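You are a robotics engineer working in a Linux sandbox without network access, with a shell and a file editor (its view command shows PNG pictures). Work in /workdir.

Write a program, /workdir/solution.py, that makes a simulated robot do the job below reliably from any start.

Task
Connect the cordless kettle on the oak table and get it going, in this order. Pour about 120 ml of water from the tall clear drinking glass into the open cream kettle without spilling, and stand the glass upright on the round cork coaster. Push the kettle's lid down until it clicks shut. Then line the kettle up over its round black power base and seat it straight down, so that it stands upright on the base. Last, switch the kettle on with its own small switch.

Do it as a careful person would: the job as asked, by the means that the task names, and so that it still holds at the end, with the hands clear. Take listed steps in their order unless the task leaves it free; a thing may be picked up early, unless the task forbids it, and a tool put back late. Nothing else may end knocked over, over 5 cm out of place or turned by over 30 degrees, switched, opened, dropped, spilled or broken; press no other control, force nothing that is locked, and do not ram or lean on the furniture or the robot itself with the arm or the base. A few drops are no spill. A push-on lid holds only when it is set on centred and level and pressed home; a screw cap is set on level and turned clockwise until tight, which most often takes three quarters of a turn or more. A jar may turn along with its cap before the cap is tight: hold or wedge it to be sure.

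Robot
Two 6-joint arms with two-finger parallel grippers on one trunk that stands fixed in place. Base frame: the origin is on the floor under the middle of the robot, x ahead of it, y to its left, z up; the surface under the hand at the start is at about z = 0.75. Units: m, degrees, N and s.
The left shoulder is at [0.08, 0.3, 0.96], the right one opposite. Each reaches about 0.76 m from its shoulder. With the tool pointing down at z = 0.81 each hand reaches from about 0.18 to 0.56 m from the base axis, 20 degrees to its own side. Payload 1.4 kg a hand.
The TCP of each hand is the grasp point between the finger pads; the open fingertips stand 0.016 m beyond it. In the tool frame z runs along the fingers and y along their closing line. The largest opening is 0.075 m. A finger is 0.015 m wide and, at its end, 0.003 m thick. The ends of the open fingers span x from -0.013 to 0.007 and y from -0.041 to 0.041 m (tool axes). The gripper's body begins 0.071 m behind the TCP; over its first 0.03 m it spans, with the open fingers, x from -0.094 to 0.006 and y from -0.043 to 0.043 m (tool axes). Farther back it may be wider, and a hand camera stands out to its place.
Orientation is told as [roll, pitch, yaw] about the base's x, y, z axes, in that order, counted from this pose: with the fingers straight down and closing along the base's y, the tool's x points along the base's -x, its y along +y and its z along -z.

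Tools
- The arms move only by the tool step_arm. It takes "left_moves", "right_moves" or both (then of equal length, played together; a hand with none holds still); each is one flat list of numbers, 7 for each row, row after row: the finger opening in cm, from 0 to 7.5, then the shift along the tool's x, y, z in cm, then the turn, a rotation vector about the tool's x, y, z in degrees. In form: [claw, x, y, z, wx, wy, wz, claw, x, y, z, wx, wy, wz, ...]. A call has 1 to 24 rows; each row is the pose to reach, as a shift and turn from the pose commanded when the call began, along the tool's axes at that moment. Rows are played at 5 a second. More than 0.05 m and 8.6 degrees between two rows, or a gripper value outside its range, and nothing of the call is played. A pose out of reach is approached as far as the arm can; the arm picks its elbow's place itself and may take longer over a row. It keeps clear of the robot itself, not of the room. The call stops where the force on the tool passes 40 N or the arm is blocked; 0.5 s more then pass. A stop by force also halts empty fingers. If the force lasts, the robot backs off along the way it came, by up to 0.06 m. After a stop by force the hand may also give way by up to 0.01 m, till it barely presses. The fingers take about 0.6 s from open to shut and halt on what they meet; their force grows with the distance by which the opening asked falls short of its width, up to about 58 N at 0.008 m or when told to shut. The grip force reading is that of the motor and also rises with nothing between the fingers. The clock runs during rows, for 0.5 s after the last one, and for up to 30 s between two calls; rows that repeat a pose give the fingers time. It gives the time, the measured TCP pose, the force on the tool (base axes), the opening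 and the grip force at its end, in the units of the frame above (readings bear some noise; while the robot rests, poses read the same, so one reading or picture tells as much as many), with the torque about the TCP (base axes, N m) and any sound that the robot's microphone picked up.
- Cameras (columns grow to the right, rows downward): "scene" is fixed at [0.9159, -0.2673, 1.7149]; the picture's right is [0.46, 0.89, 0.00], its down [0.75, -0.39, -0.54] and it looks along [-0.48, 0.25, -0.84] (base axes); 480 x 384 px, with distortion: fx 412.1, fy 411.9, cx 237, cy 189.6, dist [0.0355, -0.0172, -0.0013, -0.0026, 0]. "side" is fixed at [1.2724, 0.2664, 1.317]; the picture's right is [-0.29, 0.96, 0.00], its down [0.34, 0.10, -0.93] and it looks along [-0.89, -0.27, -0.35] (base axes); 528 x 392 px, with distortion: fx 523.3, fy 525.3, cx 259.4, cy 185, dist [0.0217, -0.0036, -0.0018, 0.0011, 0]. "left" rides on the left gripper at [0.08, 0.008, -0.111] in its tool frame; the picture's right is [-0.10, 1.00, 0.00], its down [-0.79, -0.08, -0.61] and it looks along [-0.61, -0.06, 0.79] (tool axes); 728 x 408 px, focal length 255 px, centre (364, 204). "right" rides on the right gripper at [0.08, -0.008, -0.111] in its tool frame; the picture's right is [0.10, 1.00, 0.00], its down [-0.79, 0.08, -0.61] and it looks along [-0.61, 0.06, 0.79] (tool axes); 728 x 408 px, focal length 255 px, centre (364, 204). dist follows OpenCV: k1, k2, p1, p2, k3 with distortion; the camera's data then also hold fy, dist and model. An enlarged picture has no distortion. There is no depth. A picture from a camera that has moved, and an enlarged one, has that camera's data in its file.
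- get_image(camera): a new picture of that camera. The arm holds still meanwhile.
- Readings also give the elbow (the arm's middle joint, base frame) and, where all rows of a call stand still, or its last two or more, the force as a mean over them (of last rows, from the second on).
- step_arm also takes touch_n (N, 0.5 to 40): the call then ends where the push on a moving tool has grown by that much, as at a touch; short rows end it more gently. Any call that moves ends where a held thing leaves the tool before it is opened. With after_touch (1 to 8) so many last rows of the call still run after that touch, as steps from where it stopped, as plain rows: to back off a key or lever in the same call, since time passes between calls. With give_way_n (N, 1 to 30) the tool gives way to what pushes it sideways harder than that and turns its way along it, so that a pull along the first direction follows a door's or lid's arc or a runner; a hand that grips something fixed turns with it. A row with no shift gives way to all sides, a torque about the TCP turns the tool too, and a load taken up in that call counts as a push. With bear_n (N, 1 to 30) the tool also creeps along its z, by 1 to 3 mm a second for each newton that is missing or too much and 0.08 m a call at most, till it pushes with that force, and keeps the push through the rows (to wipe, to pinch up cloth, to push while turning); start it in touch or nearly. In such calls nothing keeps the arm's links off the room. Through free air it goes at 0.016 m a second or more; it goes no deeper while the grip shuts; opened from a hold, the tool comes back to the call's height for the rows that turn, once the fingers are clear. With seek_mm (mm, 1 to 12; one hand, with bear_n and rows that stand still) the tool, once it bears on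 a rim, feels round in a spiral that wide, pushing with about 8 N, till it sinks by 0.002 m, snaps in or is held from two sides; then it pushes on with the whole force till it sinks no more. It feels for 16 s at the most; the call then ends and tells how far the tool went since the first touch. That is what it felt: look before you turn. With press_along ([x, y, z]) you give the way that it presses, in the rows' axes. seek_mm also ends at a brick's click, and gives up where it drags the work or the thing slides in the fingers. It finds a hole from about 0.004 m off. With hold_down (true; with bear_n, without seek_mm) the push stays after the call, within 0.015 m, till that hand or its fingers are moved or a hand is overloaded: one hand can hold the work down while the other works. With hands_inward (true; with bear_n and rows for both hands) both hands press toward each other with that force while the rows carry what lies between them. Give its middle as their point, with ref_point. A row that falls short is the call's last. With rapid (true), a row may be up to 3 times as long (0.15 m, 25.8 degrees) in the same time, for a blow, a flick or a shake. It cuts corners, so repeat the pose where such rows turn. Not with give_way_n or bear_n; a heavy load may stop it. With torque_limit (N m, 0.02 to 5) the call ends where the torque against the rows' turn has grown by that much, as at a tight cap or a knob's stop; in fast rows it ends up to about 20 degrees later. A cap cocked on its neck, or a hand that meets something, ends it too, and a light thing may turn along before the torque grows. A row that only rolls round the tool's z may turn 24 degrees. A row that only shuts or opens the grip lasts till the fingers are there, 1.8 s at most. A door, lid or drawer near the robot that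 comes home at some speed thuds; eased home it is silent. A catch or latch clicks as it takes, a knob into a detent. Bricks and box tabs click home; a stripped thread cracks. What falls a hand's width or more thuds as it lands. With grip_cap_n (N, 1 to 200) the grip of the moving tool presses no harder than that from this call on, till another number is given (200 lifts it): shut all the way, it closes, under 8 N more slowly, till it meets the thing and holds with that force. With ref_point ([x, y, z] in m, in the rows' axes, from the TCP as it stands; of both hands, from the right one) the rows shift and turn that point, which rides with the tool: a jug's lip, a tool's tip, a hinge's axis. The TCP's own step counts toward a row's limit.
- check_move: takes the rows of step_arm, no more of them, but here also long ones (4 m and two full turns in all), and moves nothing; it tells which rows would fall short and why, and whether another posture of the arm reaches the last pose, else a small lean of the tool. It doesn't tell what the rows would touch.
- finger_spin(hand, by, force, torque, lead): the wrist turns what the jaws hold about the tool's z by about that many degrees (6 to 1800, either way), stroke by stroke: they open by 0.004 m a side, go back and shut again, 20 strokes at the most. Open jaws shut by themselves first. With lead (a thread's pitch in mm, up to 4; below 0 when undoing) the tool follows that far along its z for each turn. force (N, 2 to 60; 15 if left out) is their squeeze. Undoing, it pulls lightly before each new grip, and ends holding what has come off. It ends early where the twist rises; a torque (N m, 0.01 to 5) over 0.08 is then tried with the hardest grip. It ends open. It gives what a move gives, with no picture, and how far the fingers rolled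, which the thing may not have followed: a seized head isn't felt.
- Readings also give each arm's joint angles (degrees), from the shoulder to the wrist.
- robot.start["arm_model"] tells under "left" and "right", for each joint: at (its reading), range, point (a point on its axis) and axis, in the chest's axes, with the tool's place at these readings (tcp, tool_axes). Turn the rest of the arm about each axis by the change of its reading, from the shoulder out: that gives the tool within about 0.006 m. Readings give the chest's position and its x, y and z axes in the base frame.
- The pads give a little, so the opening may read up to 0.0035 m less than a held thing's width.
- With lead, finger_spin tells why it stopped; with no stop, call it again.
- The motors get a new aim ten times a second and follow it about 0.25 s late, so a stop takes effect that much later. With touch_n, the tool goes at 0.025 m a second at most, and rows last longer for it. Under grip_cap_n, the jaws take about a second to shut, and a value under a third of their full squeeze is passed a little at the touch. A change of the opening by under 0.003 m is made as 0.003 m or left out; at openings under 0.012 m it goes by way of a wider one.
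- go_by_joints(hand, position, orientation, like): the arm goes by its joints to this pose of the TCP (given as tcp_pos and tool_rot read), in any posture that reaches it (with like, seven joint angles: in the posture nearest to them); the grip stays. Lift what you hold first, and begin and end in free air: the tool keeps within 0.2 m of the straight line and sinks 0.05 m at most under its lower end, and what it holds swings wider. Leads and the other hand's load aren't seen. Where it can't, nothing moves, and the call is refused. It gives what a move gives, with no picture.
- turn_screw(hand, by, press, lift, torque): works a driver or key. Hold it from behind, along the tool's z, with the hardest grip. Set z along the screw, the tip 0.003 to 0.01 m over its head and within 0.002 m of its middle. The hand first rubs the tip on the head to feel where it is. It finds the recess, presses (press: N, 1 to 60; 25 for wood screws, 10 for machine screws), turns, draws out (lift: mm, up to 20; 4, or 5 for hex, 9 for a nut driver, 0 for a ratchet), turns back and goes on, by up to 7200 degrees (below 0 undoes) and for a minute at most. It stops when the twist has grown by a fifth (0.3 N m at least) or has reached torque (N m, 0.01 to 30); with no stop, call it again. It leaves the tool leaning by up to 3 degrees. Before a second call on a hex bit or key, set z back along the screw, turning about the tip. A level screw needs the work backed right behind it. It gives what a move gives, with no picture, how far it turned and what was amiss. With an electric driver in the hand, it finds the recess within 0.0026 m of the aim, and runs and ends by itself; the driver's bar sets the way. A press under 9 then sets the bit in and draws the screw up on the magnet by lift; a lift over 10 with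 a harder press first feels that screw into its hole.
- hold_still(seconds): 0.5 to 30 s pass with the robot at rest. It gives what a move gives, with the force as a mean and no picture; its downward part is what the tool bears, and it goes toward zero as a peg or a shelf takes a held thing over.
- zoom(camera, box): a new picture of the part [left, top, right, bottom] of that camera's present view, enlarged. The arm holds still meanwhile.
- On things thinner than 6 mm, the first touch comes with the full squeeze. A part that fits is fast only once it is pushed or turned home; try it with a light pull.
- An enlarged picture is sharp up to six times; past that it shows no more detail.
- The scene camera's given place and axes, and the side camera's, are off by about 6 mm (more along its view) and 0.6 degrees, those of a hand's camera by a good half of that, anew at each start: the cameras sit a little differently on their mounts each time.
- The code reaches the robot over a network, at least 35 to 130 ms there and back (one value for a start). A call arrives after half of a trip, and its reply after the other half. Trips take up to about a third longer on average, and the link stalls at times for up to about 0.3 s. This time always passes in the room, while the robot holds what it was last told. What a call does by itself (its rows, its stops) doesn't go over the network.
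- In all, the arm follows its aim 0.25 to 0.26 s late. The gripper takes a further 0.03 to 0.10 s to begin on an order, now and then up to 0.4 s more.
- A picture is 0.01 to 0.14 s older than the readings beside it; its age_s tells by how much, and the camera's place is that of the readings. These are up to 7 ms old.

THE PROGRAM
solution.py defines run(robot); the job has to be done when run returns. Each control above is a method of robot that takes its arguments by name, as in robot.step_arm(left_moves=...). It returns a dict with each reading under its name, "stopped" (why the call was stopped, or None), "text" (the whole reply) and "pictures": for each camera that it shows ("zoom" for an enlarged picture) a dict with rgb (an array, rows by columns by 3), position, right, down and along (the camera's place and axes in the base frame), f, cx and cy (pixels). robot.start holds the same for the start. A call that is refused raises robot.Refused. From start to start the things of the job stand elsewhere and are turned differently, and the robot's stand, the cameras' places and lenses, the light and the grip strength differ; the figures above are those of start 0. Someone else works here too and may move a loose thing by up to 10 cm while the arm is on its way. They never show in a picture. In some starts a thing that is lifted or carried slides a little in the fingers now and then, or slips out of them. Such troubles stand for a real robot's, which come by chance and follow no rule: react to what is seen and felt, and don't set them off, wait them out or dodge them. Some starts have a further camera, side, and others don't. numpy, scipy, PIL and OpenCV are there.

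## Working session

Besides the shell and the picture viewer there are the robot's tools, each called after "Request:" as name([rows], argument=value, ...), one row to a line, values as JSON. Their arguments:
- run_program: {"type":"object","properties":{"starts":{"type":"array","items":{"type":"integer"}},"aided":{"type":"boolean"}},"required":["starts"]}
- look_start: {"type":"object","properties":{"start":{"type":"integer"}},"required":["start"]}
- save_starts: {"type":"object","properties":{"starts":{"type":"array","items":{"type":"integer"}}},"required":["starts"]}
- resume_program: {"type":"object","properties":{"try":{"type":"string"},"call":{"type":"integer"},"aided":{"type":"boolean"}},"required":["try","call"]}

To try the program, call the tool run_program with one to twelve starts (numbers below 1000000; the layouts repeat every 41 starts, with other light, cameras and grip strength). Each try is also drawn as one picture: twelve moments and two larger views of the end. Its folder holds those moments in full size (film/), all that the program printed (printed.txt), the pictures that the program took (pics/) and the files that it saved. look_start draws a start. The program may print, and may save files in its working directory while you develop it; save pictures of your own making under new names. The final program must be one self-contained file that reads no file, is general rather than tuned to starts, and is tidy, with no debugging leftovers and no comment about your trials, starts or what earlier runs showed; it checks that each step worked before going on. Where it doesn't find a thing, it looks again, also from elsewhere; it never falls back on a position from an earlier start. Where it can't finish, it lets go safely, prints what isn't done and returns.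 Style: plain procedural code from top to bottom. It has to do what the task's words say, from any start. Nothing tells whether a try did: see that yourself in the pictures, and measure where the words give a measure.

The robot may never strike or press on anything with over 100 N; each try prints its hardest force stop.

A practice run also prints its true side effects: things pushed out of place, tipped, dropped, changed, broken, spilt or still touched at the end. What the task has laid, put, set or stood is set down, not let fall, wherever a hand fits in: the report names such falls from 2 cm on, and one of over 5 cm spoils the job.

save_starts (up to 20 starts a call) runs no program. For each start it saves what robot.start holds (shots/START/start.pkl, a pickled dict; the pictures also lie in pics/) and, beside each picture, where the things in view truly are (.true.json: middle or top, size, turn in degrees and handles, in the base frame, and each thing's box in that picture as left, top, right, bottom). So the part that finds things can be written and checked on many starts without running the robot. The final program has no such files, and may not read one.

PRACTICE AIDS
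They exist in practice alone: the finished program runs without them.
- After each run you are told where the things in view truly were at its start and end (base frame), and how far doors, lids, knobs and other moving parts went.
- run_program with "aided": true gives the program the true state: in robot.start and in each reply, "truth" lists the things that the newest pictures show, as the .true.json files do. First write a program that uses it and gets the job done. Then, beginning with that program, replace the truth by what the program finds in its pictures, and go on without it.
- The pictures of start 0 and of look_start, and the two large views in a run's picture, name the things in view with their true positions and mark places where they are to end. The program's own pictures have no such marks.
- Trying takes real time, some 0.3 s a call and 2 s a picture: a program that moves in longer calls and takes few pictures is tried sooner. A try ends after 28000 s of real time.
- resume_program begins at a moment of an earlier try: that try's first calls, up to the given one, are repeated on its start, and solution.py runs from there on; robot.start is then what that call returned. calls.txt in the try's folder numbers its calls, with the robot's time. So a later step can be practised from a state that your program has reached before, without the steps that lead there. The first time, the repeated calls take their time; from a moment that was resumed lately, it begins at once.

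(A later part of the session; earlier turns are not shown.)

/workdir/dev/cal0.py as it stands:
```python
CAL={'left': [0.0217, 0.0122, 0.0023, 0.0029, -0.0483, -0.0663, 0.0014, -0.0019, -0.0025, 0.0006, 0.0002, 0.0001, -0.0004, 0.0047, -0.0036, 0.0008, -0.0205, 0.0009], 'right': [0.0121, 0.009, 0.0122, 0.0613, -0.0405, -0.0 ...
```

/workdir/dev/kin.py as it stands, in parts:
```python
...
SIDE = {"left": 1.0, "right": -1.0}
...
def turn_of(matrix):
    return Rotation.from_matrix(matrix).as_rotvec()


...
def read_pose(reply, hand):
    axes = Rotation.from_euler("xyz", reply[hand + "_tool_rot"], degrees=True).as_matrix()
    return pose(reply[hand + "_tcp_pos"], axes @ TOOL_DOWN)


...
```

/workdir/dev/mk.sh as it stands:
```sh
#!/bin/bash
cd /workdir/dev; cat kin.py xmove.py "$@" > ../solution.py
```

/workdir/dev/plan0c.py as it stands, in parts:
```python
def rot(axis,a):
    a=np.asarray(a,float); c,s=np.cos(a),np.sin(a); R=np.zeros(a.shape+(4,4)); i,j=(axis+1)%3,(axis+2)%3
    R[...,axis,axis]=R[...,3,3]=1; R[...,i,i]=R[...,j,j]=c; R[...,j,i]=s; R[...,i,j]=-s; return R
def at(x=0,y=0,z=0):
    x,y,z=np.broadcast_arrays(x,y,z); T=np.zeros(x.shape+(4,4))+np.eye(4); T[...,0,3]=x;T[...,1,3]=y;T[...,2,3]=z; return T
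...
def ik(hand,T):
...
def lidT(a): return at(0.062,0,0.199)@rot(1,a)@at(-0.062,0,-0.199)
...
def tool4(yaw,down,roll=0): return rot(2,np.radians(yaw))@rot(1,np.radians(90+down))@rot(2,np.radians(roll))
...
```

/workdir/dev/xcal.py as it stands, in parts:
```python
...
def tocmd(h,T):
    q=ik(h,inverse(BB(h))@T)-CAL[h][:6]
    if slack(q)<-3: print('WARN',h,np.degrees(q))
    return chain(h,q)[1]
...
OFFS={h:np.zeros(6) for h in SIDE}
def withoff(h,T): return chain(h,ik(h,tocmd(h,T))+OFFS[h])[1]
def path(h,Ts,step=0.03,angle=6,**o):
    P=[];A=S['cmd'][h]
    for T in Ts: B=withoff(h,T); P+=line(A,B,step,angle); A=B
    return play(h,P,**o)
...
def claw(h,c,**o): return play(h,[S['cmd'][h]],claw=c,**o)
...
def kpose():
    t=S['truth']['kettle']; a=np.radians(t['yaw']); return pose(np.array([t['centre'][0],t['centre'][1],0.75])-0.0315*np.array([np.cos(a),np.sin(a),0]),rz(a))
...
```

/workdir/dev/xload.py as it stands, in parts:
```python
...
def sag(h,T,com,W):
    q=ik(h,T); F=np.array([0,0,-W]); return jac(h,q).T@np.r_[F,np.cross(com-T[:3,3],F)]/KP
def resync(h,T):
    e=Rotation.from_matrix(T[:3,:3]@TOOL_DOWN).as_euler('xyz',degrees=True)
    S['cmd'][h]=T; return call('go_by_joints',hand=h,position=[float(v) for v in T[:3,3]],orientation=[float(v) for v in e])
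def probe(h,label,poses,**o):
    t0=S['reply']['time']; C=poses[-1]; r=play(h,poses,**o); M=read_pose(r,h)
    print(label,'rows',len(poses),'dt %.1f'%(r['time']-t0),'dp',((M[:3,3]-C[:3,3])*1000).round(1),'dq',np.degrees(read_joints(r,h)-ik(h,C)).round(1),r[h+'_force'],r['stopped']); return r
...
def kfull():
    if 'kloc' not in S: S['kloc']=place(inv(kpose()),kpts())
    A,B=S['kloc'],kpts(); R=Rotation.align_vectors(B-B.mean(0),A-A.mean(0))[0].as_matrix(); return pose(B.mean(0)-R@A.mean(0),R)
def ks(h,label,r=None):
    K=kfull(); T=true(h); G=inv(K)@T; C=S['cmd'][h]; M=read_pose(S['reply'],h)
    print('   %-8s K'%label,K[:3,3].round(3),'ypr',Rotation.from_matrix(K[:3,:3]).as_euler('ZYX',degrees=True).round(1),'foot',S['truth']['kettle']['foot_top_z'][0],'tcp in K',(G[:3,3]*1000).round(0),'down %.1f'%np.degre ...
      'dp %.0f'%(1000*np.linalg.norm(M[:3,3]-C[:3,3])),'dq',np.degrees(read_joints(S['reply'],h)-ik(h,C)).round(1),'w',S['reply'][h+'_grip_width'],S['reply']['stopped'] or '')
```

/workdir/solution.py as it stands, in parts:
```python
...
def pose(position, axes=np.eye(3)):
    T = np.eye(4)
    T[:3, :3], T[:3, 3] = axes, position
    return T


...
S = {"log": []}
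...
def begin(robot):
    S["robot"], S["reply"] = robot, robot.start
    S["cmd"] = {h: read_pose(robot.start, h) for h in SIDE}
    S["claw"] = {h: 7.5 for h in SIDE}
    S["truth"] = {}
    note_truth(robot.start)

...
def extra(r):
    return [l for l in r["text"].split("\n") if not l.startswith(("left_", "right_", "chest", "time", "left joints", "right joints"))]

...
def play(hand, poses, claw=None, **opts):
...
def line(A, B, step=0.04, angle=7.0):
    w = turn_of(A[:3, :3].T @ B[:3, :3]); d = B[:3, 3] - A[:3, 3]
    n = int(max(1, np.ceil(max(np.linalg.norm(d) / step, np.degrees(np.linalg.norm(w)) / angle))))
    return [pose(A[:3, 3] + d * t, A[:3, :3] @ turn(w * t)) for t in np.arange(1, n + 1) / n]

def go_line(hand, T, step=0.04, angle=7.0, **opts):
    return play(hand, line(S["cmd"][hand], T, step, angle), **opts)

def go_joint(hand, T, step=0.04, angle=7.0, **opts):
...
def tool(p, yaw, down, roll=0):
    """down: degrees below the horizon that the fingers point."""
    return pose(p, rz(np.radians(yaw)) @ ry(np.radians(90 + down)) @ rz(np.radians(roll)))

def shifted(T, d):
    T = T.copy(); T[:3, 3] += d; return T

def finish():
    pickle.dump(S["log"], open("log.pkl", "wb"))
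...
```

```bash
cd /workdir; cut -c1-170 runs/008_start0/printed.txt
```

```text
0.5 35 [ 3.  1. 86. 37. -3.  2.]
  to    rows 4 dt 1.4 dp [-10.7   1.5 -23.9] dq [ 0.   0.1  2.5  1.8  0.5 -0.3] [-8.2, 0.5, -10.8] None
  up    rows 5 dt 1.6 dp [ -8.    1.9 -22. ] dq [ 0.1  0.6  1.8  1.9  0.5 -0.2] [-6.9, -1.1, -8.5] None
   stand rows 8 dt 2.2 dp [ -8.    1.8 -21.8] dq [ 0.1  0.6  1.7  1.9  0.5 -0.2] [-3.5, -0.6, -7.4] None
  down  rows 5 dt 1.5 dp [ -6.9   2.5 -29.7] dq [ 0.2  1.9  1.1  2.8  0.4 -0.2] [5.4, 0.8, -1.5] None
   stand rows 8 dt 2.2 dp [ -6.9   2.3 -29.8] dq [ 0.2  1.9  1.2  2.9  0.4 -0.2] [4.7, 0.4, -1.8] None
  out   rows 5 dt 1.6 dp [-11.1   1.1 -25.5] dq [0.1 0.5 2.1 2.4 0.2 0. ] [-4.6, 0.1, -8.8] None
0.5 20 [  4.  -9. 108.  12.  -4.   1.]
  to    rows 3 dt 1.2 dp [ -6.9   0.5 -34.4] dq [0.1 2.  0.5 4.6 0.1 0.5] [5.2, 0.2, -0.4] None
  up    rows 5 dt 1.6 dp [ -7.5   1.3 -38. ] dq [0.1 1.6 2.  3.1 0.2 0.5] [-3.5, -1.6, -8.8] None
   stand rows 8 dt 2.2 dp [ -7.7   0.9 -38.1] dq [0.1 1.6 2.  3.2 0.2 0.5] [-1.5, -0.3, -6.7] None
  down  rows 5 dt 1.6 dp [ -8.2   0.9 -32.6] dq [0.1 1.6 0.7 4.6 0.2 0.5] [6.1, 0.5, -0.1] None
   stand rows 8 dt 2.2 dp [ -8.2   1.2 -32.8] dq [0.1 1.6 0.7 4.6 0.1 0.5] [3.6, 0.0, -1.5] None
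  out   rows 5 dt 1.6 dp [-12.3   0.4 -35.2] dq [0.1 0.8 1.8 4.5 0.1 0.5] [-7.4, 0.3, -8.1] None
0.5 5 [  4. -14. 125. -16.  -4.   0.]
  to    rows 3 dt 1.1 dp [ -3.9   0.9 -42.5] dq [0.1 2.1 0.8 5.2 0.2 0.4] [5.9, 0.6, -1.2] None
  up    rows 5 dt 1.6 dp [ -5.2   1.2 -48.7] dq [0.1 2.1 2.2 3.8 0.1 0.4] [0.2, -1.0, -8.1] None
   stand rows 8 dt 2.2 dp [ -5.1   1.1 -48.3] dq [0.1 2.1 2.2 3.8 0.1 0.4] [1.4, -0.6, -6.7] None
  down  rows 5 dt 1.6 dp [ -6.    1.2 -39.8] dq [0.1 1.4 1.  5.4 0.1 0.4] [0.4, -1.5, -1.1] None
   stand rows 8 dt 2.2 dp [ -6.1   1.1 -39.8] dq [0.1 1.4 1.  5.4 0.1 0.4] [1.1, -0.2, -2.3] None
  out   rows 5 dt 1.6 dp [ -9.6   1.1 -42.6] dq [ 0.2  0.8  1.9  5.3 -0.1  0.4] [-7.1, -1.3, -8.9] None
0.5 -10 [  4. -12. 139. -46.  -4.  -1.]
  to    rows 3 dt 1.7 dp [ -7.9   0.3 -78.2] dq [ 0.1  1.7  1.7 12.3 -0.1  0.3] [0.3, 0.3, -2.2] stopped in row 3 (right hand): the arm was blocked; the commanded pose is
      resync dp [ -2.1   0.8 -52.6] [ 0.1  1.7  1.6  6.4 -0.   0.3] [0.7, -0.2, -6.8] None
  up    rows 5 dt 1.6 dp [ -2.8   0.3 -53.3] dq [0.  1.7 2.1 5.4 0.1 0.3] [0.9, 0.9, -8.0] None
   stand rows 8 dt 2.2 dp [ -2.7   0.3 -53.1] dq [0.  1.7 2.1 5.4 0.1 0.3] [0.4, 0.6, -6.6] None
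  down  rows 5 dt 2.1 dp [ -9.7   0.2 -78. ] dq [ 0.   1.2  1.9 12.8  0.1  0.3] [0.3, 0.7, -1.0] stopped in row 5 (right hand): the arm was blocked; the commanded pose is
      resync dp [ -3.1   0.7 -49.3] [0.  1.2 1.8 6.1 0.1 0.2] [-1.5, 0.5, -6.3] None
  out   rows 5 dt 1.6 dp [ -5.1   0.4 -50. ] dq [0.  0.7 2.1 6.6 0.2 0.2] [-5.0, -0.3, -4.9] None
0.62 35 [ 3. 33. 45. 48. -2.  1.]
  to    rows 7 dt 2.0 dp [ -7.   2. -24.] dq [ 0.3  0.   3.2  0.8 -0.3 -0.2] [-12.2, -0.1, -12.5] None
  up    rows 5 dt 1.6 dp [ -6.6   1.4 -20.3] dq [ 0.1  0.3  1.8  1.6  0.2 -0.1] [-9.3, -1.5, -8.5] None
   stand rows 8 dt 2.1 dp [ -6.6   1.4 -20.2] dq [ 0.1  0.3  1.8  1.7  0.2 -0.1] [-7.0, 0.6, -8.4] None
  down  rows 5 dt 1.6 dp [ -5.2   1.1 -34.5] dq [ 0.   2.5  0.1  3.5  0.2 -0.1] [16.7, 1.1, 5.0] None
   stand rows 8 dt 2.2 dp [ -4.5   1.2 -32.4] dq [ 0.1  2.2  0.4  3.   0.2 -0.1] [9.5, 1.4, 2.5] None
  out   rows 5 dt 1.7 dp [ -7.2   1.1 -24.8] dq [0.1 0.5 2.1 1.8 0.2 0. ] [-14.2, -0.3, -12.6] None
0.62 20 [ 3. 18. 79. 14. -3.  1.]
  to    rows 3 dt 1.2 dp [ -5.5   1.9 -39.8] dq [0.1 2.3 0.4 4.3 0.6 0.5] [10.8, 0.0, 0.7] None
  up    rows 5 dt 1.6 dp [ -5.    1.1 -44.4] dq [-0.   2.3  1.6  3.1  0.6  0.4] [-1.6, -0.2, -5.5] None
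   stand rows 8 dt 2.2 dp [ -5.4   1.1 -44.7] dq [-0.   2.3  1.6  3.2  0.6  0.4] [-1.8, 0.5, -6.9] None
  down  rows 5 dt 1.5 dp [ -7.7   1.3 -44. ] dq [-0.   2.3  0.9  4.7  0.6  0.4] [5.6, 0.5, -1.6] None
   stand rows 8 dt 2.2 dp [ -7.7   1.3 -44.2] dq [-0.   2.3  0.9  4.7  0.6  0.4] [4.6, -1.0, -2.2] None
  out   rows 5 dt 1.6 dp [ -9.3  -0.1 -34.3] dq [-0.1  0.8  2.1  3.1  0.6  0.4] [-7.3, 0.5, -6.9] None
0.62 5 [  3.  12.  99. -16.  -3.   0.]
  to    rows 3 dt 1.2 dp [ -3.1   0.8 -52.8] dq [-0.1  2.7  0.7  5.5  0.3  0.5] [7.7, -0.5, -2.0] None
  up    rows 5 dt 1.6 dp [ -4.7   0.1 -60.2] dq [-0.1  2.7  2.2  4.2  0.4  0.5] [-3.0, -1.4, -7.7] None
   stand rows 8 dt 2.2 dp [ -4.7   0.5 -59.7] dq [-0.1  2.7  2.1  4.2  0.3  0.5] [1.0, 0.0, -7.5] None
  down  rows 5 dt 1.6 dp [ -4.7  -0.2 -50.5] dq [-0.2  2.2  0.9  5.6  0.4  0.4] [8.5, 1.4, -1.4] None
   stand rows 8 dt 2.2 dp [ -4.8   0.1 -51.1] dq [-0.1  2.2  1.   5.5  0.4  0.4] [5.0, -0.6, -2.6] None
  out   rows 5 dt 1.5 dp [ -8.9   0.5 -44.7] dq [-0.1  0.9  2.2  4.5  0.4  0.4] [-10.5, 0.1, -7.5] None
0.62 -10 [  3.  14. 112. -46.  -3.  -1.]
  to    rows 3 dt 1.7 dp [ -8.2  -0.1 -84.8] dq [-0.   1.9  1.9 12.1  0.2  0.5] [0.9, -0.2, -1.2] stopped in row 3 (right hand): the arm was blocked; the commanded pose i
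      resync dp [ -2.5   0.3 -59.8] [-0.   1.8  1.8  6.5  0.2  0.4] [-0.6, -1.0, -5.6] None
  up    rows 5 dt 1.7 dp [ -0.6   0.1 -66.2] dq [-0.   2.8  1.9  5.5  0.2  0.3] [-4.3, 0.9, -8.1] None
   stand rows 8 dt 2.8 dp [  -7.    -0.4 -102.1] dq [-0.   3.7  2.6 10.9  0.2  0.3] [1.1, 0.2, -0.9] stopped in row 8 (right hand): the arm was blocked; the commanded pos
      resync dp [ -2.3  -0.5 -72.7] [-0.1  2.7  2.1  6.9  0.2  0.3] [2.1, 0.2, -7.8] None
  down  rows 5 dt 2.1 dp [ -8.1  -0.1 -84. ] dq [-0.   1.9  1.9 12.   0.2  0.3] [-0.3, 0.2, -1.8] stopped in row 5 (right hand): the arm was blocked; the commanded pose i
      resync dp [ -2.3   0.5 -58.2] [-0.   1.8  1.8  6.2  0.2  0.2] [-5.6, -0.3, -6.4] None
  out   rows 5 dt 1.6 dp [ -3.4  -0.1 -48.3] dq [-0.   1.   1.9  5.4  0.2  0.2] [-6.2, -0.2, -4.8] None
0.7 35 [ 2. 53. 14. 58. -2.  1.]
  to    rows 7 dt 2.0 dp [-20.3   2.8 -21.9] dq [ 0.4 -3.4  8.8 -9.  -0.2 -0.3] [-10.6, 0.6, -8.3] None
  up    rows 5 dt 1.6 dp [-18.3   2.1 -18.3] dq [  0.3  -4.1  10.2 -10.7  -0.1  -0.3] [-9.4, -0.1, -6.9] None
   stand rows 8 dt 2.2 dp [-23.1   1.6 -47.1] dq [ 0.3 -3.9 13.6 -9.8 -0.1 -0.3] [-30.0, -0.7, -20.3] None
  down  rows 5 dt 0.8 dp [-31.    2.5 -91.6] dq [ 0.4 -0.9 14.  -6.1 -0.  -0.4] [11.2, 0.4, 0.1] stopped in row 2 (right hand): the force on the tool passed its limit at 
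Traceback (most recent call last):
  File "solution.py", line 294, in run
    if fix(r,T): continue
       ~~~^^^^^
  File "solution.py", line 286, in fix
    r=resync(h,T); M=read_pose(r,h); print('      resync dp',((M[:3,3]-T[:3,3])*1000).round(1),np.degrees(read_joints(r,h)-ik(h,T)).round(1),r[h+'_force'],r['stopped'])
  File "solution.py", line 263, in resync
    S['cmd'][h]=T; return call('go_by_joints',hand=h,position=[float(v) for v in T[:3,3]],orientation=[float(v) for v in e])
                          ~~~~^^^^^^^^^^^^^^^^^^^^^^^^^^^^^^^^^^^^^^^^^^^^^^^^^^^^^^^^^^^^^^^^^^^^^^^^^^^^^^^^^^^^^^^^^^^^^^
  File "solution.py", line 114, in call
    r = getattr(S["robot"], name)(**kw)
Refused: it found no way there; nothing moved
```

```bash
cd /workdir; cat > dev/an4.py <<'E'
import pickle,sys,numpy as np
exec(open('dev/kin.py').read())
np.set_printoptions(precision=2, suppress=True, linewidth=200)
rows=[]
for run in ('005','006','007','008'):
  L=pickle.load(open('runs/%s_start0/log.pkl'%run,'rb'))
  for i,e in enumerate(L):
    r=e['r']
    for h in SIDE:
        if h+'_moves' not in e['kw']: continue
        if run=='005' and h=='right' and i>20: continue
        M=read_pose(r,h); C=e['cmd'][h]
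        dp=np.linalg.norm(M[:3,3]-C[:3,3])*1000; da=np.degrees(np.linalg.norm(turn_of(M[:3,:3]@C[:3,:3].T)))
        if (dp>38 or da>7.5) and 'force' not in (r['stopped'] or ''): rows.append((np.linalg.norm(r[h+'_force']),dp,da,np.linalg.norm(r[h+'_wrist_torque']),run,i+1,h,len(e['kw'][h+'_moves'])//7,bool(r['stopped']),r[h+'_force']))
for r in sorted(rows): print('F %.1f dp %.0f da %.1f M %.2f'%r[:4],*r[4:])
E
python3 dev/an4.py
```

```text
F 0.9 dp 71 da 13.0 M 0.17 005 21 right 5 True [-0.7, -0.5, -0.1]
F 1.0 dp 99 da 19.0 M 0.19 007 97 left 11 True [-1.0, 0.3, -0.1]
F 1.3 dp 79 da 16.0 M 0.03 008 30 right 5 True [0.3, 0.7, -1.0]
F 1.4 dp 102 da 17.3 M 0.08 008 54 right 8 True [1.1, 0.2, -0.9]
F 1.4 dp 124 da 22.3 M 0.48 007 57 left 10 True [0.3, -0.2, -1.4]
F 1.5 dp 85 da 15.9 M 0.10 008 51 right 3 True [0.9, -0.2, -1.2]
F 1.7 dp 42 da 8.0 M 0.10 007 11 right 13 False [0.4, 0.1, -1.6]
F 1.8 dp 84 da 15.9 M 0.02 008 56 right 5 True [-0.3, 0.2, -1.8]
F 1.9 dp 40 da 7.7 M 0.12 008 23 right 5 False [0.4, -1.5, -1.1]
F 2.1 dp 46 da 8.8 M 0.08 005 106 left 6 False [-1.6, 1.4, 0.3]
F 2.2 dp 79 da 15.8 M 0.05 008 26 right 3 True [0.3, 0.3, -2.2]
F 2.3 dp 73 da 14.1 M 0.11 007 17 right 13 True [1.9, 0.7, -1.1]
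F 2.6 dp 40 da 7.7 M 0.09 008 24 right 8 False [1.1, -0.2, -2.3]
F 2.8 dp 41 da 11.6 M 0.42 005 122 left 6 False [-0.5, 2.5, -1.2]
F 3.2 dp 42 da 8.2 M 0.09 007 12 right 5 False [-2.4, -1.4, -1.6]
F 3.6 dp 46 da 8.0 M 0.08 007 10 right 3 False [-2.7, -0.3, -2.3]
F 4.9 dp 42 da 7.4 M 0.13 007 8 right 14 False [-4.4, -0.9, -2.0]
F 5.2 dp 45 da 7.9 M 0.06 008 43 right 8 False [4.6, -1.0, -2.2]
F 5.3 dp 44 da 7.8 M 0.11 007 9 right 5 False [-4.5, -1.4, -2.4]
F 5.7 dp 51 da 8.7 M 0.09 008 49 right 8 False [5.0, -0.6, -2.6]
F 5.7 dp 46 da 8.0 M 0.09 007 15 right 5 False [-4.4, -0.8, -3.5]
F 5.7 dp 45 da 6.9 M 0.23 008 40 right 5 False [-1.6, -0.2, -5.5]
F 5.7 dp 44 da 7.5 M 0.14 007 14 right 13 False [-4.0, 0.3, -4.1]
F 5.8 dp 45 da 7.8 M 0.09 008 42 right 5 False [5.6, 0.5, -1.6]
F 6.1 dp 43 da 8.0 M 0.10 008 20 right 3 False [5.9, 0.6, -1.2]
F 6.2 dp 47 da 8.1 M 0.07 007 16 right 3 False [-5.8, -0.6, -2.1]
F 6.6 dp 53 da 9.3 M 0.08 008 29 right 8 False [0.4, 0.6, -6.6]
F 6.9 dp 49 da 8.0 M 0.20 008 22 right 8 False [1.4, -0.6, -6.7]
F 6.9 dp 39 da 6.7 M 0.22 008 16 right 8 False [-1.5, -0.3, -6.7]
F 7.0 dp 50 da 9.3 M 0.13 008 32 right 5 False [-5.0, -0.3, -4.9]
F 7.0 dp 42 da 10.0 M 0.47 006 117 left 4 False [5.2, -3.5, -3.2]
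F 7.1 dp 39 da 8.4 M 0.24 007 107 left 13 False [-6.1, 3.5, -0.5]
F 7.1 dp 45 da 7.1 M 0.17 008 41 right 8 False [-1.8, 0.5, -6.9]
F 7.6 dp 60 da 9.0 M 0.20 008 47 right 8 False [1.0, 0.0, -7.5]
F 7.8 dp 48 da 8.3 M 0.08 008 58 right 5 False [-6.2, -0.2, -4.8]
F 8.0 dp 53 da 8.9 M 0.09 008 45 right 3 False [7.7, -0.5, -2.0]
F 8.1 dp 43 da 9.4 M 0.08 005 90 left 5 False [6.9, -4.2, 0.2]
F 8.1 dp 46 da 7.5 M 0.21 008 7 right 6 False [-2.5, -1.2, -7.6]
F 8.1 dp 53 da 9.3 M 0.07 008 28 right 5 False [0.9, 0.9, -8.0]
F 8.2 dp 49 da 8.1 M 0.22 008 21 right 5 False [0.2, -1.0, -8.1]
F 8.2 dp 50 da 8.7 M 0.08 007 7 right 4 False [1.0, 0.6, -8.1]
F 8.4 dp 60 da 9.1 M 0.17 008 46 right 5 False [-3.0, -1.4, -7.7]
F 8.7 dp 51 da 8.7 M 0.14 008 48 right 5 False [8.5, 1.4, -1.4]
F 8.7 dp 55 da 8.8 M 0.11 005 14 right 2 False [-3.0, 0.5, -8.2]
F 8.9 dp 54 da 8.9 M 0.16 007 13 right 4 False [-0.2, 0.4, -8.9]
F 9.0 dp 66 da 11.3 M 0.31 005 18 right 1 False [7.1, 1.8, -5.3]
F 9.1 dp 52 da 15.2 M 1.30 006 125 left 1 False [3.8, -7.1, -4.3]
F 9.2 dp 66 da 10.3 M 0.15 008 53 right 5 False [-4.3, 0.9, -8.1]
F 9.6 dp 39 da 6.6 M 0.29 008 15 right 5 False [-3.5, -1.6, -8.8]
F 9.7 dp 46 da 7.6 M 0.20 005 11 right 4 False [1.7, 0.0, -9.6]
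F 9.8 dp 74 da 12.5 M 0.08 005 102 left 1 False [0.6, -1.2, -9.7]
F 10.0 dp 48 da 14.0 M 1.12 006 124 left 2 False [2.8, -6.9, -6.6]
F 10.1 dp 60 da 8.9 M 0.18 005 69 left 2 False [0.4, -0.8, -10.1]
F 10.4 dp 43 da 5.6 M 0.26 005 68 left 6 False [1.0, -1.0, -10.3]
F 10.6 dp 53 da 8.4 M 0.32 005 101 left 1 False [2.4, -1.7, -10.2]
F 10.7 dp 55 da 9.6 M 0.36 005 17 right 12 False [9.5, -0.3, -4.9]
F 10.8 dp 40 da 7.0 M 0.11 008 39 right 3 False [10.8, 0.0, 0.7]
F 10.9 dp 73 da 13.5 M 0.16 007 77 left 9 False [1.1, 0.1, -10.8]
F 11.0 dp 49 da 9.4 M 0.23 007 106 left 10 False [2.7, 0.2, -10.7]
F 11.2 dp 88 da 16.6 M 0.53 007 36 left 17 False [3.0, -1.8, -10.6]
F 11.4 dp 73 da 14.4 M 0.58 005 118 left 2 False [-1.1, 0.2, -11.3]
F 11.5 dp 44 da 7.9 M 0.16 008 25 right 5 False [-7.1, -1.3, -8.9]
F 11.6 dp 68 da 12.1 M 0.28 007 66 left 10 False [-0.8, 0.1, -11.6]
F 11.7 dp 67 da 12.7 M 0.36 007 67 left 10 False [-5.7, 3.4, -9.6]
F 11.8 dp 37 da 10.6 M 0.78 006 129 left 5 False [-1.6, -6.9, 9.5]
F 12.0 dp 47 da 9.9 M 0.34 007 87 left 10 False [-5.5, 2.7, -10.3]
F 12.1 dp 54 da 9.4 M 0.36 005 117 left 2 False [1.7, -1.1, -11.9]
F 12.2 dp 77 da 13.8 M 0.25 007 76 left 10 False [1.5, -0.3, -12.1]
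F 12.4 dp 51 da 9.9 M 0.26 007 86 left 10 False [-1.3, 1.3, -12.3]
F 12.7 dp 104 da 18.7 M 0.38 007 48 left 9 False [-2.0, 0.4, -12.5]
F 12.9 dp 46 da 7.6 M 0.11 008 50 right 5 False [-10.5, 0.1, -7.5]
F 13.0 dp 106 da 18.0 M 0.54 007 35 left 10 False [-4.0, 3.3, -11.9]
F 13.0 dp 48 da 7.4 M 0.26 005 85 left 1 False [9.8, -6.1, -6.0]
F 13.4 dp 68 da 11.8 M 0.50 005 86 left 1 False [0.6, 0.5, -13.4]
F 13.6 dp 103 da 18.4 M 0.34 007 47 left 10 False [0.5, -0.3, -13.6]
F 13.7 dp 35 da 9.5 M 0.79 006 123 left 23 False [9.9, -8.4, -4.3]
F 13.8 dp 67 da 10.6 M 0.20 005 70 left 1 False [9.2, -5.1, -9.0]
F 15.0 dp 46 da 10.0 M 0.57 006 116 left 4 False [-5.9, 3.2, -13.4]
F 15.3 dp 104 da 19.8 M 0.17 007 96 left 10 False [0.1, -0.6, -15.3]
F 16.8 dp 51 da 15.1 M 1.18 006 128 left 7 False [3.2, -8.1, 14.4]
F 17.2 dp 45 da 9.3 M 0.59 006 115 left 5 False [-6.6, 3.9, -15.4]
F 21.6 dp 44 da 0.4 M 0.09 006 5 left 16 False [-5.2, 2.0, 20.9]
F 25.2 dp 53 da 0.4 M 0.09 006 12 left 1 False [-5.5, 2.2, 24.5]
F 25.8 dp 53 da 0.4 M 0.08 006 11 left 1 False [-5.4, 2.0, 25.2]
F 25.9 dp 53 da 0.4 M 0.10 006 13 left 1 False [-5.9, 2.3, 25.1]
F 25.9 dp 53 da 0.5 M 0.15 006 10 left 2 False [-5.5, 2.3, 25.2]
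F 29.6 dp 63 da 0.5 M 0.12 006 15 left 17 False [-3.9, 1.8, 29.3]
F 32.7 dp 69 da 0.7 M 0.12 006 17 left 17 False [-4.1, 2.0, 32.4]
F 36.1 dp 78 da 1.7 M 0.11 006 25 left 1 False [-6.8, 1.2, 35.4]
F 36.1 dp 78 da 1.6 M 0.17 006 22 left 3 False [-5.6, 2.6, 35.6]
F 36.2 dp 52 da 0.6 M 0.29 008 61 right 8 False [-30.0, -0.7, -20.3]
F 36.7 dp 78 da 1.7 M 0.12 006 23 left 1 False [-5.4, 1.7, 36.3]
F 36.9 dp 78 da 1.7 M 0.06 006 24 left 1 False [-5.9, 2.8, 36.3]
```

```bash
cd /workdir; cat > dev/e6.py <<'E'
def run(robot):
  begin(robot); kfull()
  try:
    for h in SIDE: go_line(h,shifted(S['cmd'][h],[0,0,0.1]))
    h='right'; g=S['truth']['tall glass']['centre']
    G=at(z=0.115)@tool4(0,15); G0=at(g[0],g[1],0.75)@rot(2,np.radians(10))
    go_joint(h,tocmd(h,G0@at(-0.08,0,0.1)@G)); path(h,[G0@at(-0.07)@G]); path(h,[G0@G],step=0.02); claw(h,0)
    go_line(h,shifted(S['cmd'][h],[0,0,0.22]))
    def fix(r,T):
        if r['stopped']:
            r=resync(h,T); return True
    T=tool([0.62,-0.28,1.12],0,-12); A=shifted(T,[0,0,0.03]); go_line(h,tool([0.62,-0.28,1.12],0,15)); resync(h,T)
    for o in (dict(),dict(rapid=True),dict(touch_n=40),dict(torque_limit=5),dict(give_way_n=30),dict(bear_n=1),dict(grip_cap_n=200)):
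        try:
            r=probe(h,str(o),[A]+line(A,T,0.015)+[T]*4,**o); print('    ',extra(r)); resync(h,T)
        except robot.Refused as e: print(o,e)
    for n in (1,1,2,3):
        r=probe(h,'stand',[T]*n); fix(r,T)
    for n in (1,2):
        r=probe(h,'wiggle',[T]*4+[shifted(T,[0,0.02,0])]*n); resync(h,T)
    go_line(h,tool([0.5,-0.3,1.1],0,25))
    h='left'; K=kpose()
    def L(a,d=0): return pose((K@lidT(np.radians(a))@[-0.02,0,0.204+d,1])[:3],(K@tool4(180,40))[:3,:3])@at(z=-0.014)
    go_joint(h,tocmd(h,L(82,0.05)),claw=6); path(h,[L(82,-0.015)],step=0.015)
    K2=at(0.5,0.06,0.75)@rot(2,np.radians(150))
    def tip(x,z,down): return at(x,0,z)@tool4(180,down)@at(z=-0.016)
    for name,g in [('abut50',tip(0.068,0.125,50)),('abut58',tip(0.068,0.125,58)),('abut65',tip(0.066,0.135,65))]:
        K=kpose(); T=K@g; OFFS[h]=np.zeros(6); print(name,np.degrees(ik(h,T)).round(0))
        go_joint(h,tocmd(h,at(z=0.04)@T@at(z=-0.08)),claw=4.5); path(h,[T@at(z=-0.04)]); path(h,[T],step=0.015,); ks(h,'in'); play(h,[S['cmd'][h]],claw=2.8); path(h,[K@at(-0.015)@g],step=0.005); ks(h,'press'); claw(h,0); ks(h,'grip')
        def carry(Ks,Ws,**o):
            P=[]
            for A,W in zip(Ks,Ws): OFFS[h]=-sag(h,A@g,(A@[0.01,0,0.09,1])[:3],W); P+=line(P[-1] if P else S['cmd'][h],withoff(h,A@g),0.03,6)
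            r=play(h,P,**o); print('      F',r[h+'_force'],r[h+'_wrist_torque']); return r
        U=at(z=0.04)@K2; W=10.5
        for label,Ks,Ws in [('drag',line(K,K2,0.015,3),[2]*24),('lift',[at(z=z)@K2 for z in np.linspace(0,0.04,10)],np.minimum(np.linspace(2,16,10),W)),('stand',[U]*6,[W]*6),('side',[at(0,y,0)@U for y in (0.01,0.02,0.03)],[W]*3),
                ('out',[at(x,0.03,0)@U for x in (0.01,0.02,0.03)],[W]*3),('in',[at(x,0.03,0)@U for x in (0.02,0.01,0)],[W]*3),('up',[at(z=0.025)@U],[W]),('down',[U],[W]),('stand',[U]*6,[W]*6),
                ('land',[at(z=z)@K2 for z in (0.02,0.01,0,0,0,0,0,0)],[W,W,W,8,6,4,2,0])]:
            r=carry(Ks,Ws); ks(h,label)
            if r['stopped']: break
        claw(h,4.5); go_line(h,S['cmd'][h]@at(z=-0.07),step=0.02); ks(h,'off')
        if r['stopped']: resync(h,shifted(S['cmd'][h],[0,0,0.02]))
        if S['truth']['kettle']['tilt']>3: break
  finally: finish()
E
dev/mk.sh plan0c.py cal0.py xcal.py xload.py e6.py; python3 -c "import ast;ast.parse(open('solution.py').read())"
```

```text
(no output)
```

Request:
run_program(starts=[0], aided=true)

```text
start 0: the program ran to its end; ended at 132 s after 91 calls; force stops 1, the hardest at 40 N; side effects: glass is still touched; picture: runs/009_start0/film.png
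truly, at the start (base frame, m): tall glass middle [0.517, -0.22, 0.838], turned -179.0 degrees; kettle middle [0.548, -0.017, 0.848], turned 136.0 degrees; coaster middle [0.619, -0.216, 0.753], turned 92.0 degrees; kettle lid middle [0.532, -0.002, 1.006], turned to 81.8 degrees (shut 0.0, open 82.0); kettle base top [0.431, 0.361, 0.767], turned -53.0 degrees; kettle switch middle [0.598, 0.069, 0.772], turned to 0.0 degrees (shut 0.0, open 14.0); sugar bowl lid middle [0.43, -0.36, 0.826], turned 90.0 degrees; sugar bowl middle [0.43, -0.36, 0.782], turned 90.0 degrees; kettle base middle [0.431, 0.361, 0.761], turned -53.0 degrees; kettle base cord middle [0.451, 0.4, 0.79]; kettle plug middle [0.42, 0.508, 0.89], turned 0.0 degrees; water jug middle [0.45, -0.6, 0.855], turned 120.0 degrees; upholstery button middle [0.675, -0.39, 0.758], turned 90.0 degrees; iron plug middle [0.67, 0.508, 0.89], turned 0.0 degrees; lid middle [0.71, -0.6, 0.839], turned 90.0 degrees; dial middle [0.6, -0.68, 0.798], turned to 0.0 degrees (shut 0.0, open 355.0)
truly, at the end (base frame, m): tall glass middle [0.45, -0.299, 0.984], turned 175.0 degrees; kettle middle [0.422, 0.088, 0.848], turned 155.0 degrees; coaster middle [0.619, -0.216, 0.753], turned 92.0 degrees; kettle lid middle [0.447, 0.075, 0.949], turned to -0.0 degrees (shut 0.0, open 82.0); kettle base top [0.431, 0.361, 0.767], turned -53.0 degrees; kettle switch middle [0.441, 0.185, 0.772], turned to 0.0 degrees (shut 0.0, open 14.0); sugar bowl lid middle [0.43, -0.36, 0.826], turned 90.0 degrees; sugar bowl middle [0.43, -0.36, 0.782], turned 90.0 degrees; upholstery button middle [0.675, -0.39, 0.758], turned 90.0 degrees; kettle base middle [0.431, 0.361, 0.761], turned -53.0 degrees; water jug middle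 [0.45, -0.6, 0.855], turned 120.0 degrees; kettle base cord middle [0.451, 0.4, 0.79]; upholstery button middle [0.67, -0.5, 0.758], turned 90.0 degrees; upholstery button middle [0.72, -0.45, 0.758], turned 90.0 degrees; kettle plug middle [0.42, 0.508, 0.89], turned 0.0 degrees; lid middle [0.71, -0.6, 0.839], turned 90.0 degrees
truly, parts that move: kettle lid turns from 0 (shut) to 82 (open) degrees: 81.8 at the start, -0 to 81.8 on the way, -0 at the end; kettle switch turns from 0 (shut) to 14 (open) degrees: 0 at the start, 0 to 0 on the way, 0 at the end; dial turns from 0 (shut) to 355 (open) degrees: 0 at the start, 0 to 0 on the way, 0 at the end; iron heat dial turns from 0 (shut) to 270 (open) degrees: 0 at the start, 0 to 0 on the way, 0 at the end
0.6  2.8 -0.  -0.2] w 0.0452 
   press    K [0.498 0.057 0.75 ] ypr [149.2  -0.1  -0.1] foot 0.75 tcp in K [ 84.  -2. 166.] down 68.7 dp 31 dq [ 0.2 -3.2  0.1  6.9  0.1  0.1] w 0.0284 
   grip     K [0.5   0.057 0.75 ] ypr [149.5  -0.   -0.1] foot 0.75 tcp in K [ 85.  -0. 166.] down 68.9 dp 31 dq [ 0.1 -2.9 -0.4  7.2  0.2 -0.1] w 0.0231 
      F [-0.2, 0.5, 7.9] [0.0, 0.06, -0.06]
   drag     K [0.5   0.057 0.75 ] ypr [149.5  -0.   -0.1] foot 0.75 tcp in K [ 85.  -3. 166.] down 66.1 dp 21 dq [ 0.1 -1.5 -0.5  5.7 -0.1  0.4] w 0.0228 
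      F [-4.2, 2.2, -12.4] [0.16, 0.2, -0.01]
   lift     K [0.481 0.068 0.766] ypr [149.7 -12.6  -0.1] foot 0.749 tcp in K [ 82.  -3. 165.] down 49.5 dp 60 dq [0.  2.8 3.5 4.6 0.2 0.1] w 0.0228 
      F [-4.2, 2.7, -12.0] [0.15, 0.21, 0.03]
   stand    K [0.481 0.067 0.766] ypr [149.7 -12.6   0. ] foot 0.749 tcp in K [ 81.  -3. 165.] down 49.4 dp 59 dq [0.  2.8 3.4 4.6 0.2 0.1] w 0.0228 
      F [7.1, -4.6, -8.0] [0.04, 0.23, -0.01]
   side     K [0.48  0.082 0.766] ypr [148.  -12.9   1.3] foot 0.747 tcp in K [ 82.  -4. 164.] down 49.2 dp 55 dq [-0.5  4.2  1.6  5.  -0.9 -0.3] w 0.0228 
      F [-6.5, 2.0, -9.6] [0.16, 0.28, 0.02]
   out      K [0.488 0.094 0.772] ypr [148.4 -17.6   1.7] foot 0.746 tcp in K [ 81.  -4. 162.] down 44.3 dp 56 dq [-0.5  2.2  3.1  5.7 -0.6 -0.6] w 0.0228 
      F [7.2, -3.3, -7.5] [0.05, 0.05, -0.03]
   in       K [0.484 0.096 0.77 ] ypr [148.7 -15.9   0.7] foot 0.748 tcp in K [ 81.  -2. 163.] down 44.3 dp 48 dq [ 0.2  4.1  1.2  3.6 -0.1  0.3] w 0.0228 
      F [-7.2, 5.0, -13.7] [0.17, 0.2, -0.04]
   up       K [0.444 0.086 0.791] ypr [148.7 -23.8   0.8] foot 0.759 tcp in K [ 79.  -3. 162.] down 39.0 dp 59 dq [-0.   2.4  3.4  5.8 -0.1  0.2] w 0.0228 
      F [5.3, -2.7, -3.6] [0.18, 0.26, -0.07]
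   down     K [0.453 0.081 0.778] ypr [149.  -22.3   0.7] foot 0.748 tcp in K [ 79.  -2. 162.] down 38.9 dp 48 dq [-0.1  2.1  1.7  6.3 -0.   0.2] w 0.0228 
      F [1.1, -0.7, -4.9] [0.12, 0.24, -0.06]
   stand    K [0.453 0.081 0.778] ypr [149.  -22.5   0.8] foot 0.748 tcp in K [ 79.  -1. 162.] down 38.8 dp 48 dq [-0.2  2.1  1.7  6.3 -0.   0.2] w 0.0228 
      F [-4.8, 3.1, 18.0] [-0.2, -0.08, -0.15]
   land     K [0.456 0.079 0.778] ypr [149.5 -22.4   0.7] foot 0.748 tcp in K [ 77.  -2. 157.] down 35.6 dp 55 dq [-0.  -4.9 -3.2  1.1 -0.2  0.1] w 0.0228 
   off      K [0.45  0.074 0.75 ] ypr [155.2  -0.1   0. ] foot 0.75 tcp in K [ 57. -11. 249.] down 61.4 dp 14 dq [ 0.  -1.9  1.9 -4.9  0.1  0.1] w 0.0449
```

```bash
cd /workdir; cut -c1-220 runs/009_start0/printed.txt | head -75
```

```text
{} rows 8 dt 2.7 dp [ -5.8   1.7 -85.1] dq [ 0.   2.1  1.8 12.2  0.4  0.6] [0.4, -0.7, -1.4] stopped in row 8 (right hand): the arm was blocked; the commanded pose is now the measured one
     ['stops so far: 1', 'stopped in row 8 (right hand): the arm was blocked; the commanded pose is now the measured one']
{'rapid': True} rows 8 dt 2.7 dp [ -7.2   1.  -86. ] dq [ 0.   1.9  2.  12.5  0.2  0.5] [0.3, 1.6, -2.3] stopped in row 8 (right hand): the arm was blocked; the commanded pose is now the measured one
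     ['stops so far: 2', 'stopped in row 8 (right hand): the arm was blocked; the commanded pose is now the measured one']
{'touch_n': 40} rows 8 dt 4.3 dp [ -7.5   0.7 -84.1] dq [ 0.   1.6  2.  12.7  0.2  0.3] [0.3, 0.2, -2.0] stopped in row 8 (right hand): the arm was blocked; the commanded pose is now the measured one
     ['stops so far: 3', 'stopped in row 8 (right hand): the arm was blocked; the commanded pose is now the measured one']
{'torque_limit': 5} rows 8 dt 2.7 dp [ -6.2   0.4 -85.4] dq [-0.1  2.   1.7 12.3  0.2  0.3] [0.9, 0.5, -1.2] stopped in row 8 (right hand): the arm was blocked; the commanded pose is now the measured one
     ['stops so far: 4', 'stopped in row 8 (right hand): the arm was blocked; the commanded pose is now the measured one']
{'give_way_n': 30} rows 8 dt 2.7 dp [ -6.    0.4 -85.1] dq [ 0.   2.1  1.8 12.2  0.1  0.2] [1.0, 0.6, -1.4] stopped in row 8 (right hand): the arm was blocked; the commanded pose is now the measured one
     ['stops so far: 5', 'stopped in row 8 (right hand): the arm was blocked; the commanded pose is now the measured one']
{'bear_n': 1} rows 8 dt 2.8 dp [ -3.9   0.3 -83.3] dq [-0.1  2.3  1.  12.8  0.2  0.2] [0.5, -0.3, -1.4] stopped in row 8 (right hand): the arm was blocked; the commanded pose is now the measured one
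     ['stops so far: 6', 'stopped in row 8 (right hand): the arm was blocked; the commanded pose is now the measured one']
{'grip_cap_n': 200} rows 8 dt 2.7 dp [ -6.6   0.5 -84.1] dq [ 0.   1.8  1.8 12.5  0.2  0. ] [-0.2, -0.4, -1.5] stopped in row 8 (right hand): the arm was blocked; the commanded pose is now the measured one
     ['stops so far: 7', 'stopped in row 8 (right hand): the arm was blocked; the commanded pose is now the measured one']
stand rows 1 dt 1.3 dp [ -7.4   0.3 -95.2] dq [ 0.   2.6  2.5 11.9  0.2  0. ] [1.3, 0.5, -1.4] stopped in row 1 (right hand): the arm was blocked; the commanded pose is now the measured one
stand rows 1 dt 1.3 dp [  -7.6    0.  -104.1] dq [ 0.   3.3  2.8 12.   0.2  0. ] [1.2, 1.3, -1.3] stopped in row 1 (right hand): the arm was blocked; the commanded pose is now the measured one
stand rows 2 dt 1.5 dp [  -7.1    0.3 -108.8] dq [ 0.   3.8  3.  11.6  0.2  0. ] [0.4, 0.0, -1.6] stopped in row 2 (right hand): the arm was blocked; the commanded pose is now the measured one
stand rows 3 dt 1.7 dp [  -6.6    0.2 -108.6] dq [-0.1  4.   2.8 11.5  0.2  0. ] [0.7, -0.8, 0.2] stopped in row 3 (right hand): the arm was blocked; the commanded pose is now the measured one
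wiggle rows 5 dt 2.1 dp [  -7.9    0.  -106.9] dq [-0.2  3.5  3.1 11.8  0.7  0.4] [0.4, 0.4, -1.8] stopped in row 5 (right hand): the arm was blocked; the commanded pose is now the measured one
wiggle rows 6 dt 2.2 dp [  -6.9   -0.1 -103.7] dq [-0.1  3.5  2.8 11.8  0.4  0.3] [1.3, 0.4, -2.2] stopped in row 6 (right hand): the arm was blocked; the commanded pose is now the measured one
abut50 [-30.  36.  84.  20.  -9.  11.]
   in       K [ 0.571 -0.039  0.75 ] ypr [136.   0.   0.] foot 0.75 tcp in K [ 83.  -1. 136.] down 50.5 dp 5 dq [ 0.4 -0.3  0.7  0.2 -0.5  0.4] w 0.0449 
   press    K [ 0.571 -0.04   0.75 ] ypr [136.6  -0.   -0.1] foot 0.75 tcp in K [ 79.  -1. 134.] down 52.5 dp 16 dq [ 0.5 -1.2  1.5  2.4 -0.7  0.2] w 0.0281 
   grip     K [ 0.571 -0.04   0.75 ] ypr [136.2  -0.4   0. ] foot 0.75 tcp in K [ 80.   0. 134.] down 52.1 dp 15 dq [ 0.5 -1.2  1.5  2.4 -0.8  0.2] w 0.0201 
      F [6.6, -6.2, -3.4] [0.02, 0.28, -0.03]
   drag     K [0.508 0.041 0.753] ypr [148.4   2.5   0.1] foot 0.747 tcp in K [ 80.  -3. 133.] down 51.3 dp 19 dq [-0.4  2.3  0.4 -0.5 -1.4 -0.1] w 0.0201 
      F [-3.9, 2.7, -15.0] [0.28, 0.43, 0.0]
   lift     K [0.497 0.058 0.778] ypr [149.9  -0.2  -0.5] foot 0.776 tcp in K [ 78.  -3. 135.] down 50.9 dp 107 dq [-0.   5.   4.2 10.  -0.  -0.4] w 0.0201 
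      F [0.2, 0.9, -14.4] [0.33, 0.47, -0.01]
   stand    K [0.497 0.058 0.778] ypr [149.7  -0.3  -0.6] foot 0.777 tcp in K [ 78.  -3. 135.] down 50.6 dp 106 dq [-0.   5.   4.2  9.9 -0.  -0.4] w 0.0201 
      F [8.4, -5.6, -11.0] [0.32, 0.38, 0.16]
   side     K [0.504 0.088 0.783] ypr [150.2   0.3  -1.2] foot 0.782 tcp in K [ 78.  -3. 136.] down 50.6 dp 98 dq [-0.1  5.1  3.2 10.   1.1 -0.5] w 0.0201 
      F [-6.3, 1.5, -12.4] [0.35, 0.45, 0.11]
   out      K [0.533 0.089 0.792] ypr [150.6   1.2  -1.1] foot 0.788 tcp in K [ 78.  -3. 136.] down 50.5 dp 96 dq [ 0.1  3.4  4.2  9.9  1.1 -0.3] w 0.0201 
      F [8.5, -3.1, -8.9] [0.38, 0.6, 0.01]
   in       K [0.505 0.09  0.785] ypr [149.7   0.   -0.8] foot 0.784 tcp in K [ 78.  -1. 136.] down 50.5 dp 96 dq [ 0.3  5.2  2.5 10.8  0.4  0.1] w 0.0201 
      F [-5.4, 3.3, -13.8] [0.36, 0.44, 0.01]
   up       K [0.501 0.058 0.811] ypr [149.6   0.7  -0.9] foot 0.807 tcp in K [ 78.  -3. 135.] down 50.6 dp 100 dq [ 0.2  4.   4.5  9.6 -0.1  0.2] w 0.0201 
      F [0.6, -0.9, -5.7] [0.09, 0.02, -0.03]
   down     K [0.46  0.08  0.758] ypr [149.8  -6.2  -0.6] foot 0.749 tcp in K [ 81.  -2. 133.] down 52.6 dp 0 dq [-0.  -0.   0.1 -0.1  0.  -0. ] w 0.0201 stopped in row 1 (left hand): the arm was blocked; the commanded p
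   off      K [0.475 0.076 0.75 ] ypr [143.7  -0.1  -0.3] foot 0.75 tcp in K [ 92.  11. 228.] down 49.7 dp 31 dq [ 0.1 -2.1  1.5 -8.4  0.6  0.1] w 0.0449 
abut58 [-26.  12. 115.  21.  -5.   9.]
   in       K [0.475 0.076 0.75 ] ypr [143.7  -0.1  -0.3] foot 0.75 tcp in K [ 78.  -1. 145.] down 57.5 dp 6 dq [ 0.1 -1.   0.   0.6 -0.2  0.3] w 0.0452 
   press    K [0.482 0.07  0.75 ] ypr [143.4  -0.   -0.1] foot 0.75 tcp in K [ 83.  -1. 145.] down 59.7 dp 15 dq [ 0.6 -1.8  0.2  3.4 -0.3  0.7] w 0.0281 
   grip     K [0.483 0.07  0.75 ] ypr [143.4  -0.   -0.1] foot 0.75 tcp in K [ 85.  -0. 145.] down 59.8 dp 15 dq [ 0.6 -1.9  0.2  3.6 -0.1  0.5] w 0.0211 
      F [-8.3, 5.3, 2.3] [-0.2, -0.17, -0.14]
   drag     K [0.496 0.06  0.75 ] ypr [149.    0.   -0.3] foot 0.75 tcp in K [ 84.  -1. 145.] down 58.9 dp 22 dq [ 0.1 -1.4  1.4  3.9 -0.4  0.6] w 0.0211 
      F [-2.3, 1.5, -12.6] [0.27, 0.35, 0.01]
   lift     K [0.48  0.068 0.766] ypr [149.   -9.1   0.4] foot 0.753 tcp in K [ 77.  -3. 145.] down 48.6 dp 86 dq [ 0.3  4.1  4.   7.6 -0.2  0.2] w 0.0211 
      F [-0.3, 1.2, -13.5] [0.23, 0.35, 0.01]
   stand    K [0.48  0.068 0.766] ypr [149.6  -9.1   0.4] foot 0.753 tcp in K [ 77.  -3. 145.] down 48.6 dp 86 dq [ 0.3  4.1  3.9  7.6 -0.2  0.2] w 0.0211 
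      F [-1.4, -0.7, -11.8] [0.26, 0.31, 0.09]
   side     K [0.485 0.097 0.77 ] ypr [150.1  -9.    0.1] foot 0.758 tcp in K [ 78.  -3. 145.] down 48.6 dp 79 dq [ 0.1  4.5  2.6  8.3  0.8 -0.3] w 0.0211 
      F [-11.1, 4.1, -14.0] [0.31, 0.26, 0.08]
   out      K [0.513 0.096 0.777] ypr [149.9  -8.1  -0. ] foot 0.767 tcp in K [ 78.  -4. 145.] down 48.6 dp 78 dq [-0.1  2.9  3.8  7.9  1.  -0.4] w 0.0211 
      F [6.1, -2.8, -8.1] [0.34, 0.5, 0.0]
   in       K [0.483 0.099 0.769] ypr [149.4  -9.4  -0.2] foot 0.756 tcp in K [ 78.  -2. 146.] down 48.5 dp 80 dq [0.1 4.5 2.4 8.9 0.5 0.4] w 0.0211 
      F [1.6, -0.7, -9.5] [0.29, 0.38, -0.01]
   up       K [0.486 0.065 0.805] ypr [148.9  -7.7  -0.1] foot 0.795 tcp in K [ 78.  -1. 145.] down 48.6 dp 73 dq [-0.1  2.8  3.2  8.3  0.1  0.4] w 0.0211 
      F [1.7, -0.1, -8.1] [0.35, 0.42, -0.01]
   down     K [0.483 0.067 0.783] ypr [148.8  -8.2  -0.2] foot 0.772 tcp in K [ 77.  -2. 145.] down 48.6 dp 73 dq [-0.   2.7  2.4  9.6  0.1  0.4] w 0.0211 
      F [0.0, 0.2, -7.5] [0.32, 0.45, 0.0]
   stand    K [0.483 0.067 0.783] ypr [148.8  -8.3  -0.2] foot 0.772 tcp in K [ 77.  -2. 145.] down 48.5 dp 73 dq [-0.   2.7  2.4  9.6  0.1  0.4] w 0.0211 
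      F [0.1, 0.2, 5.7] [-0.1, 0.03, -0.06]
   land     K [0.498 0.058 0.75 ] ypr [149.7   0.   -0. ] foot 0.75 tcp in K [ 84.  -3. 145.] down 59.1 dp 11 dq [ 0.1 -1.5 -0.   2.6 -0.3  0.1] w 0.0211 
   off      K [0.498 0.058 0.75 ] ypr [149.7   0.   -0. ] foot 0.75 tcp in K [112.  -1. 191.] down 58.7 dp 6 dq [ 0.3  0.9  0.2 -0.4 -0.4  0.3] w 0.0449 
abut65 [-29.  23.  96.  36.  -1.   2.]
   in       K [0.498 0.058 0.75 ] ypr [149.7   0.   -0. ] foot 0.75 tcp in K [ 79.  -1. 168.] down 64.7 dp 19 dq [ 0.2 -2.5 -0.6  2.8 -0.  -0.2] w 0.0452 
   press    K [0.498 0.057 0.75 ] ypr [149.2  -0.1  -0.1] foot 0.75 tcp in K [ 84.  -2. 166.] down 68.7 dp 31 dq [ 0.2 -3.2  0.1  6.9  0.1  0.1] w 0.0284 
   grip     K [0.5   0.057 0.75 ] ypr [149.5  -0.   -0.1] foot 0.75 tcp in K [ 85.  -0. 166.] down 68.9 dp 31 dq [ 0.1 -2.9 -0.4  7.2  0.2 -0.1] w 0.0231 
      F [-0.2, 0.5, 7.9] [0.0, 0.06, -0.06]
   drag     K [0.5   0.057 0.75 ] ypr [149.5  -0.   -0.1] foot 0.75 tcp in K [ 85.  -3. 166.] down 66.1 dp 21 dq [ 0.1 -1.5 -0.5  5.7 -0.1  0.4] w 0.0228 
      F [-4.2, 2.2, -12.4] [0.16, 0.2, -0.01]
   lift     K [0.481 0.068 0.766] ypr [149.7 -12.6  -0.1] foot 0.749 tcp in K [ 82.  -3. 165.] down 49.5 dp 60 dq [0.  2.8 3.5 4.6 0.2 0.1] w 0.0228 
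      F [-4.2, 2.7, -12.0] [0.15, 0.21, 0.03]
```

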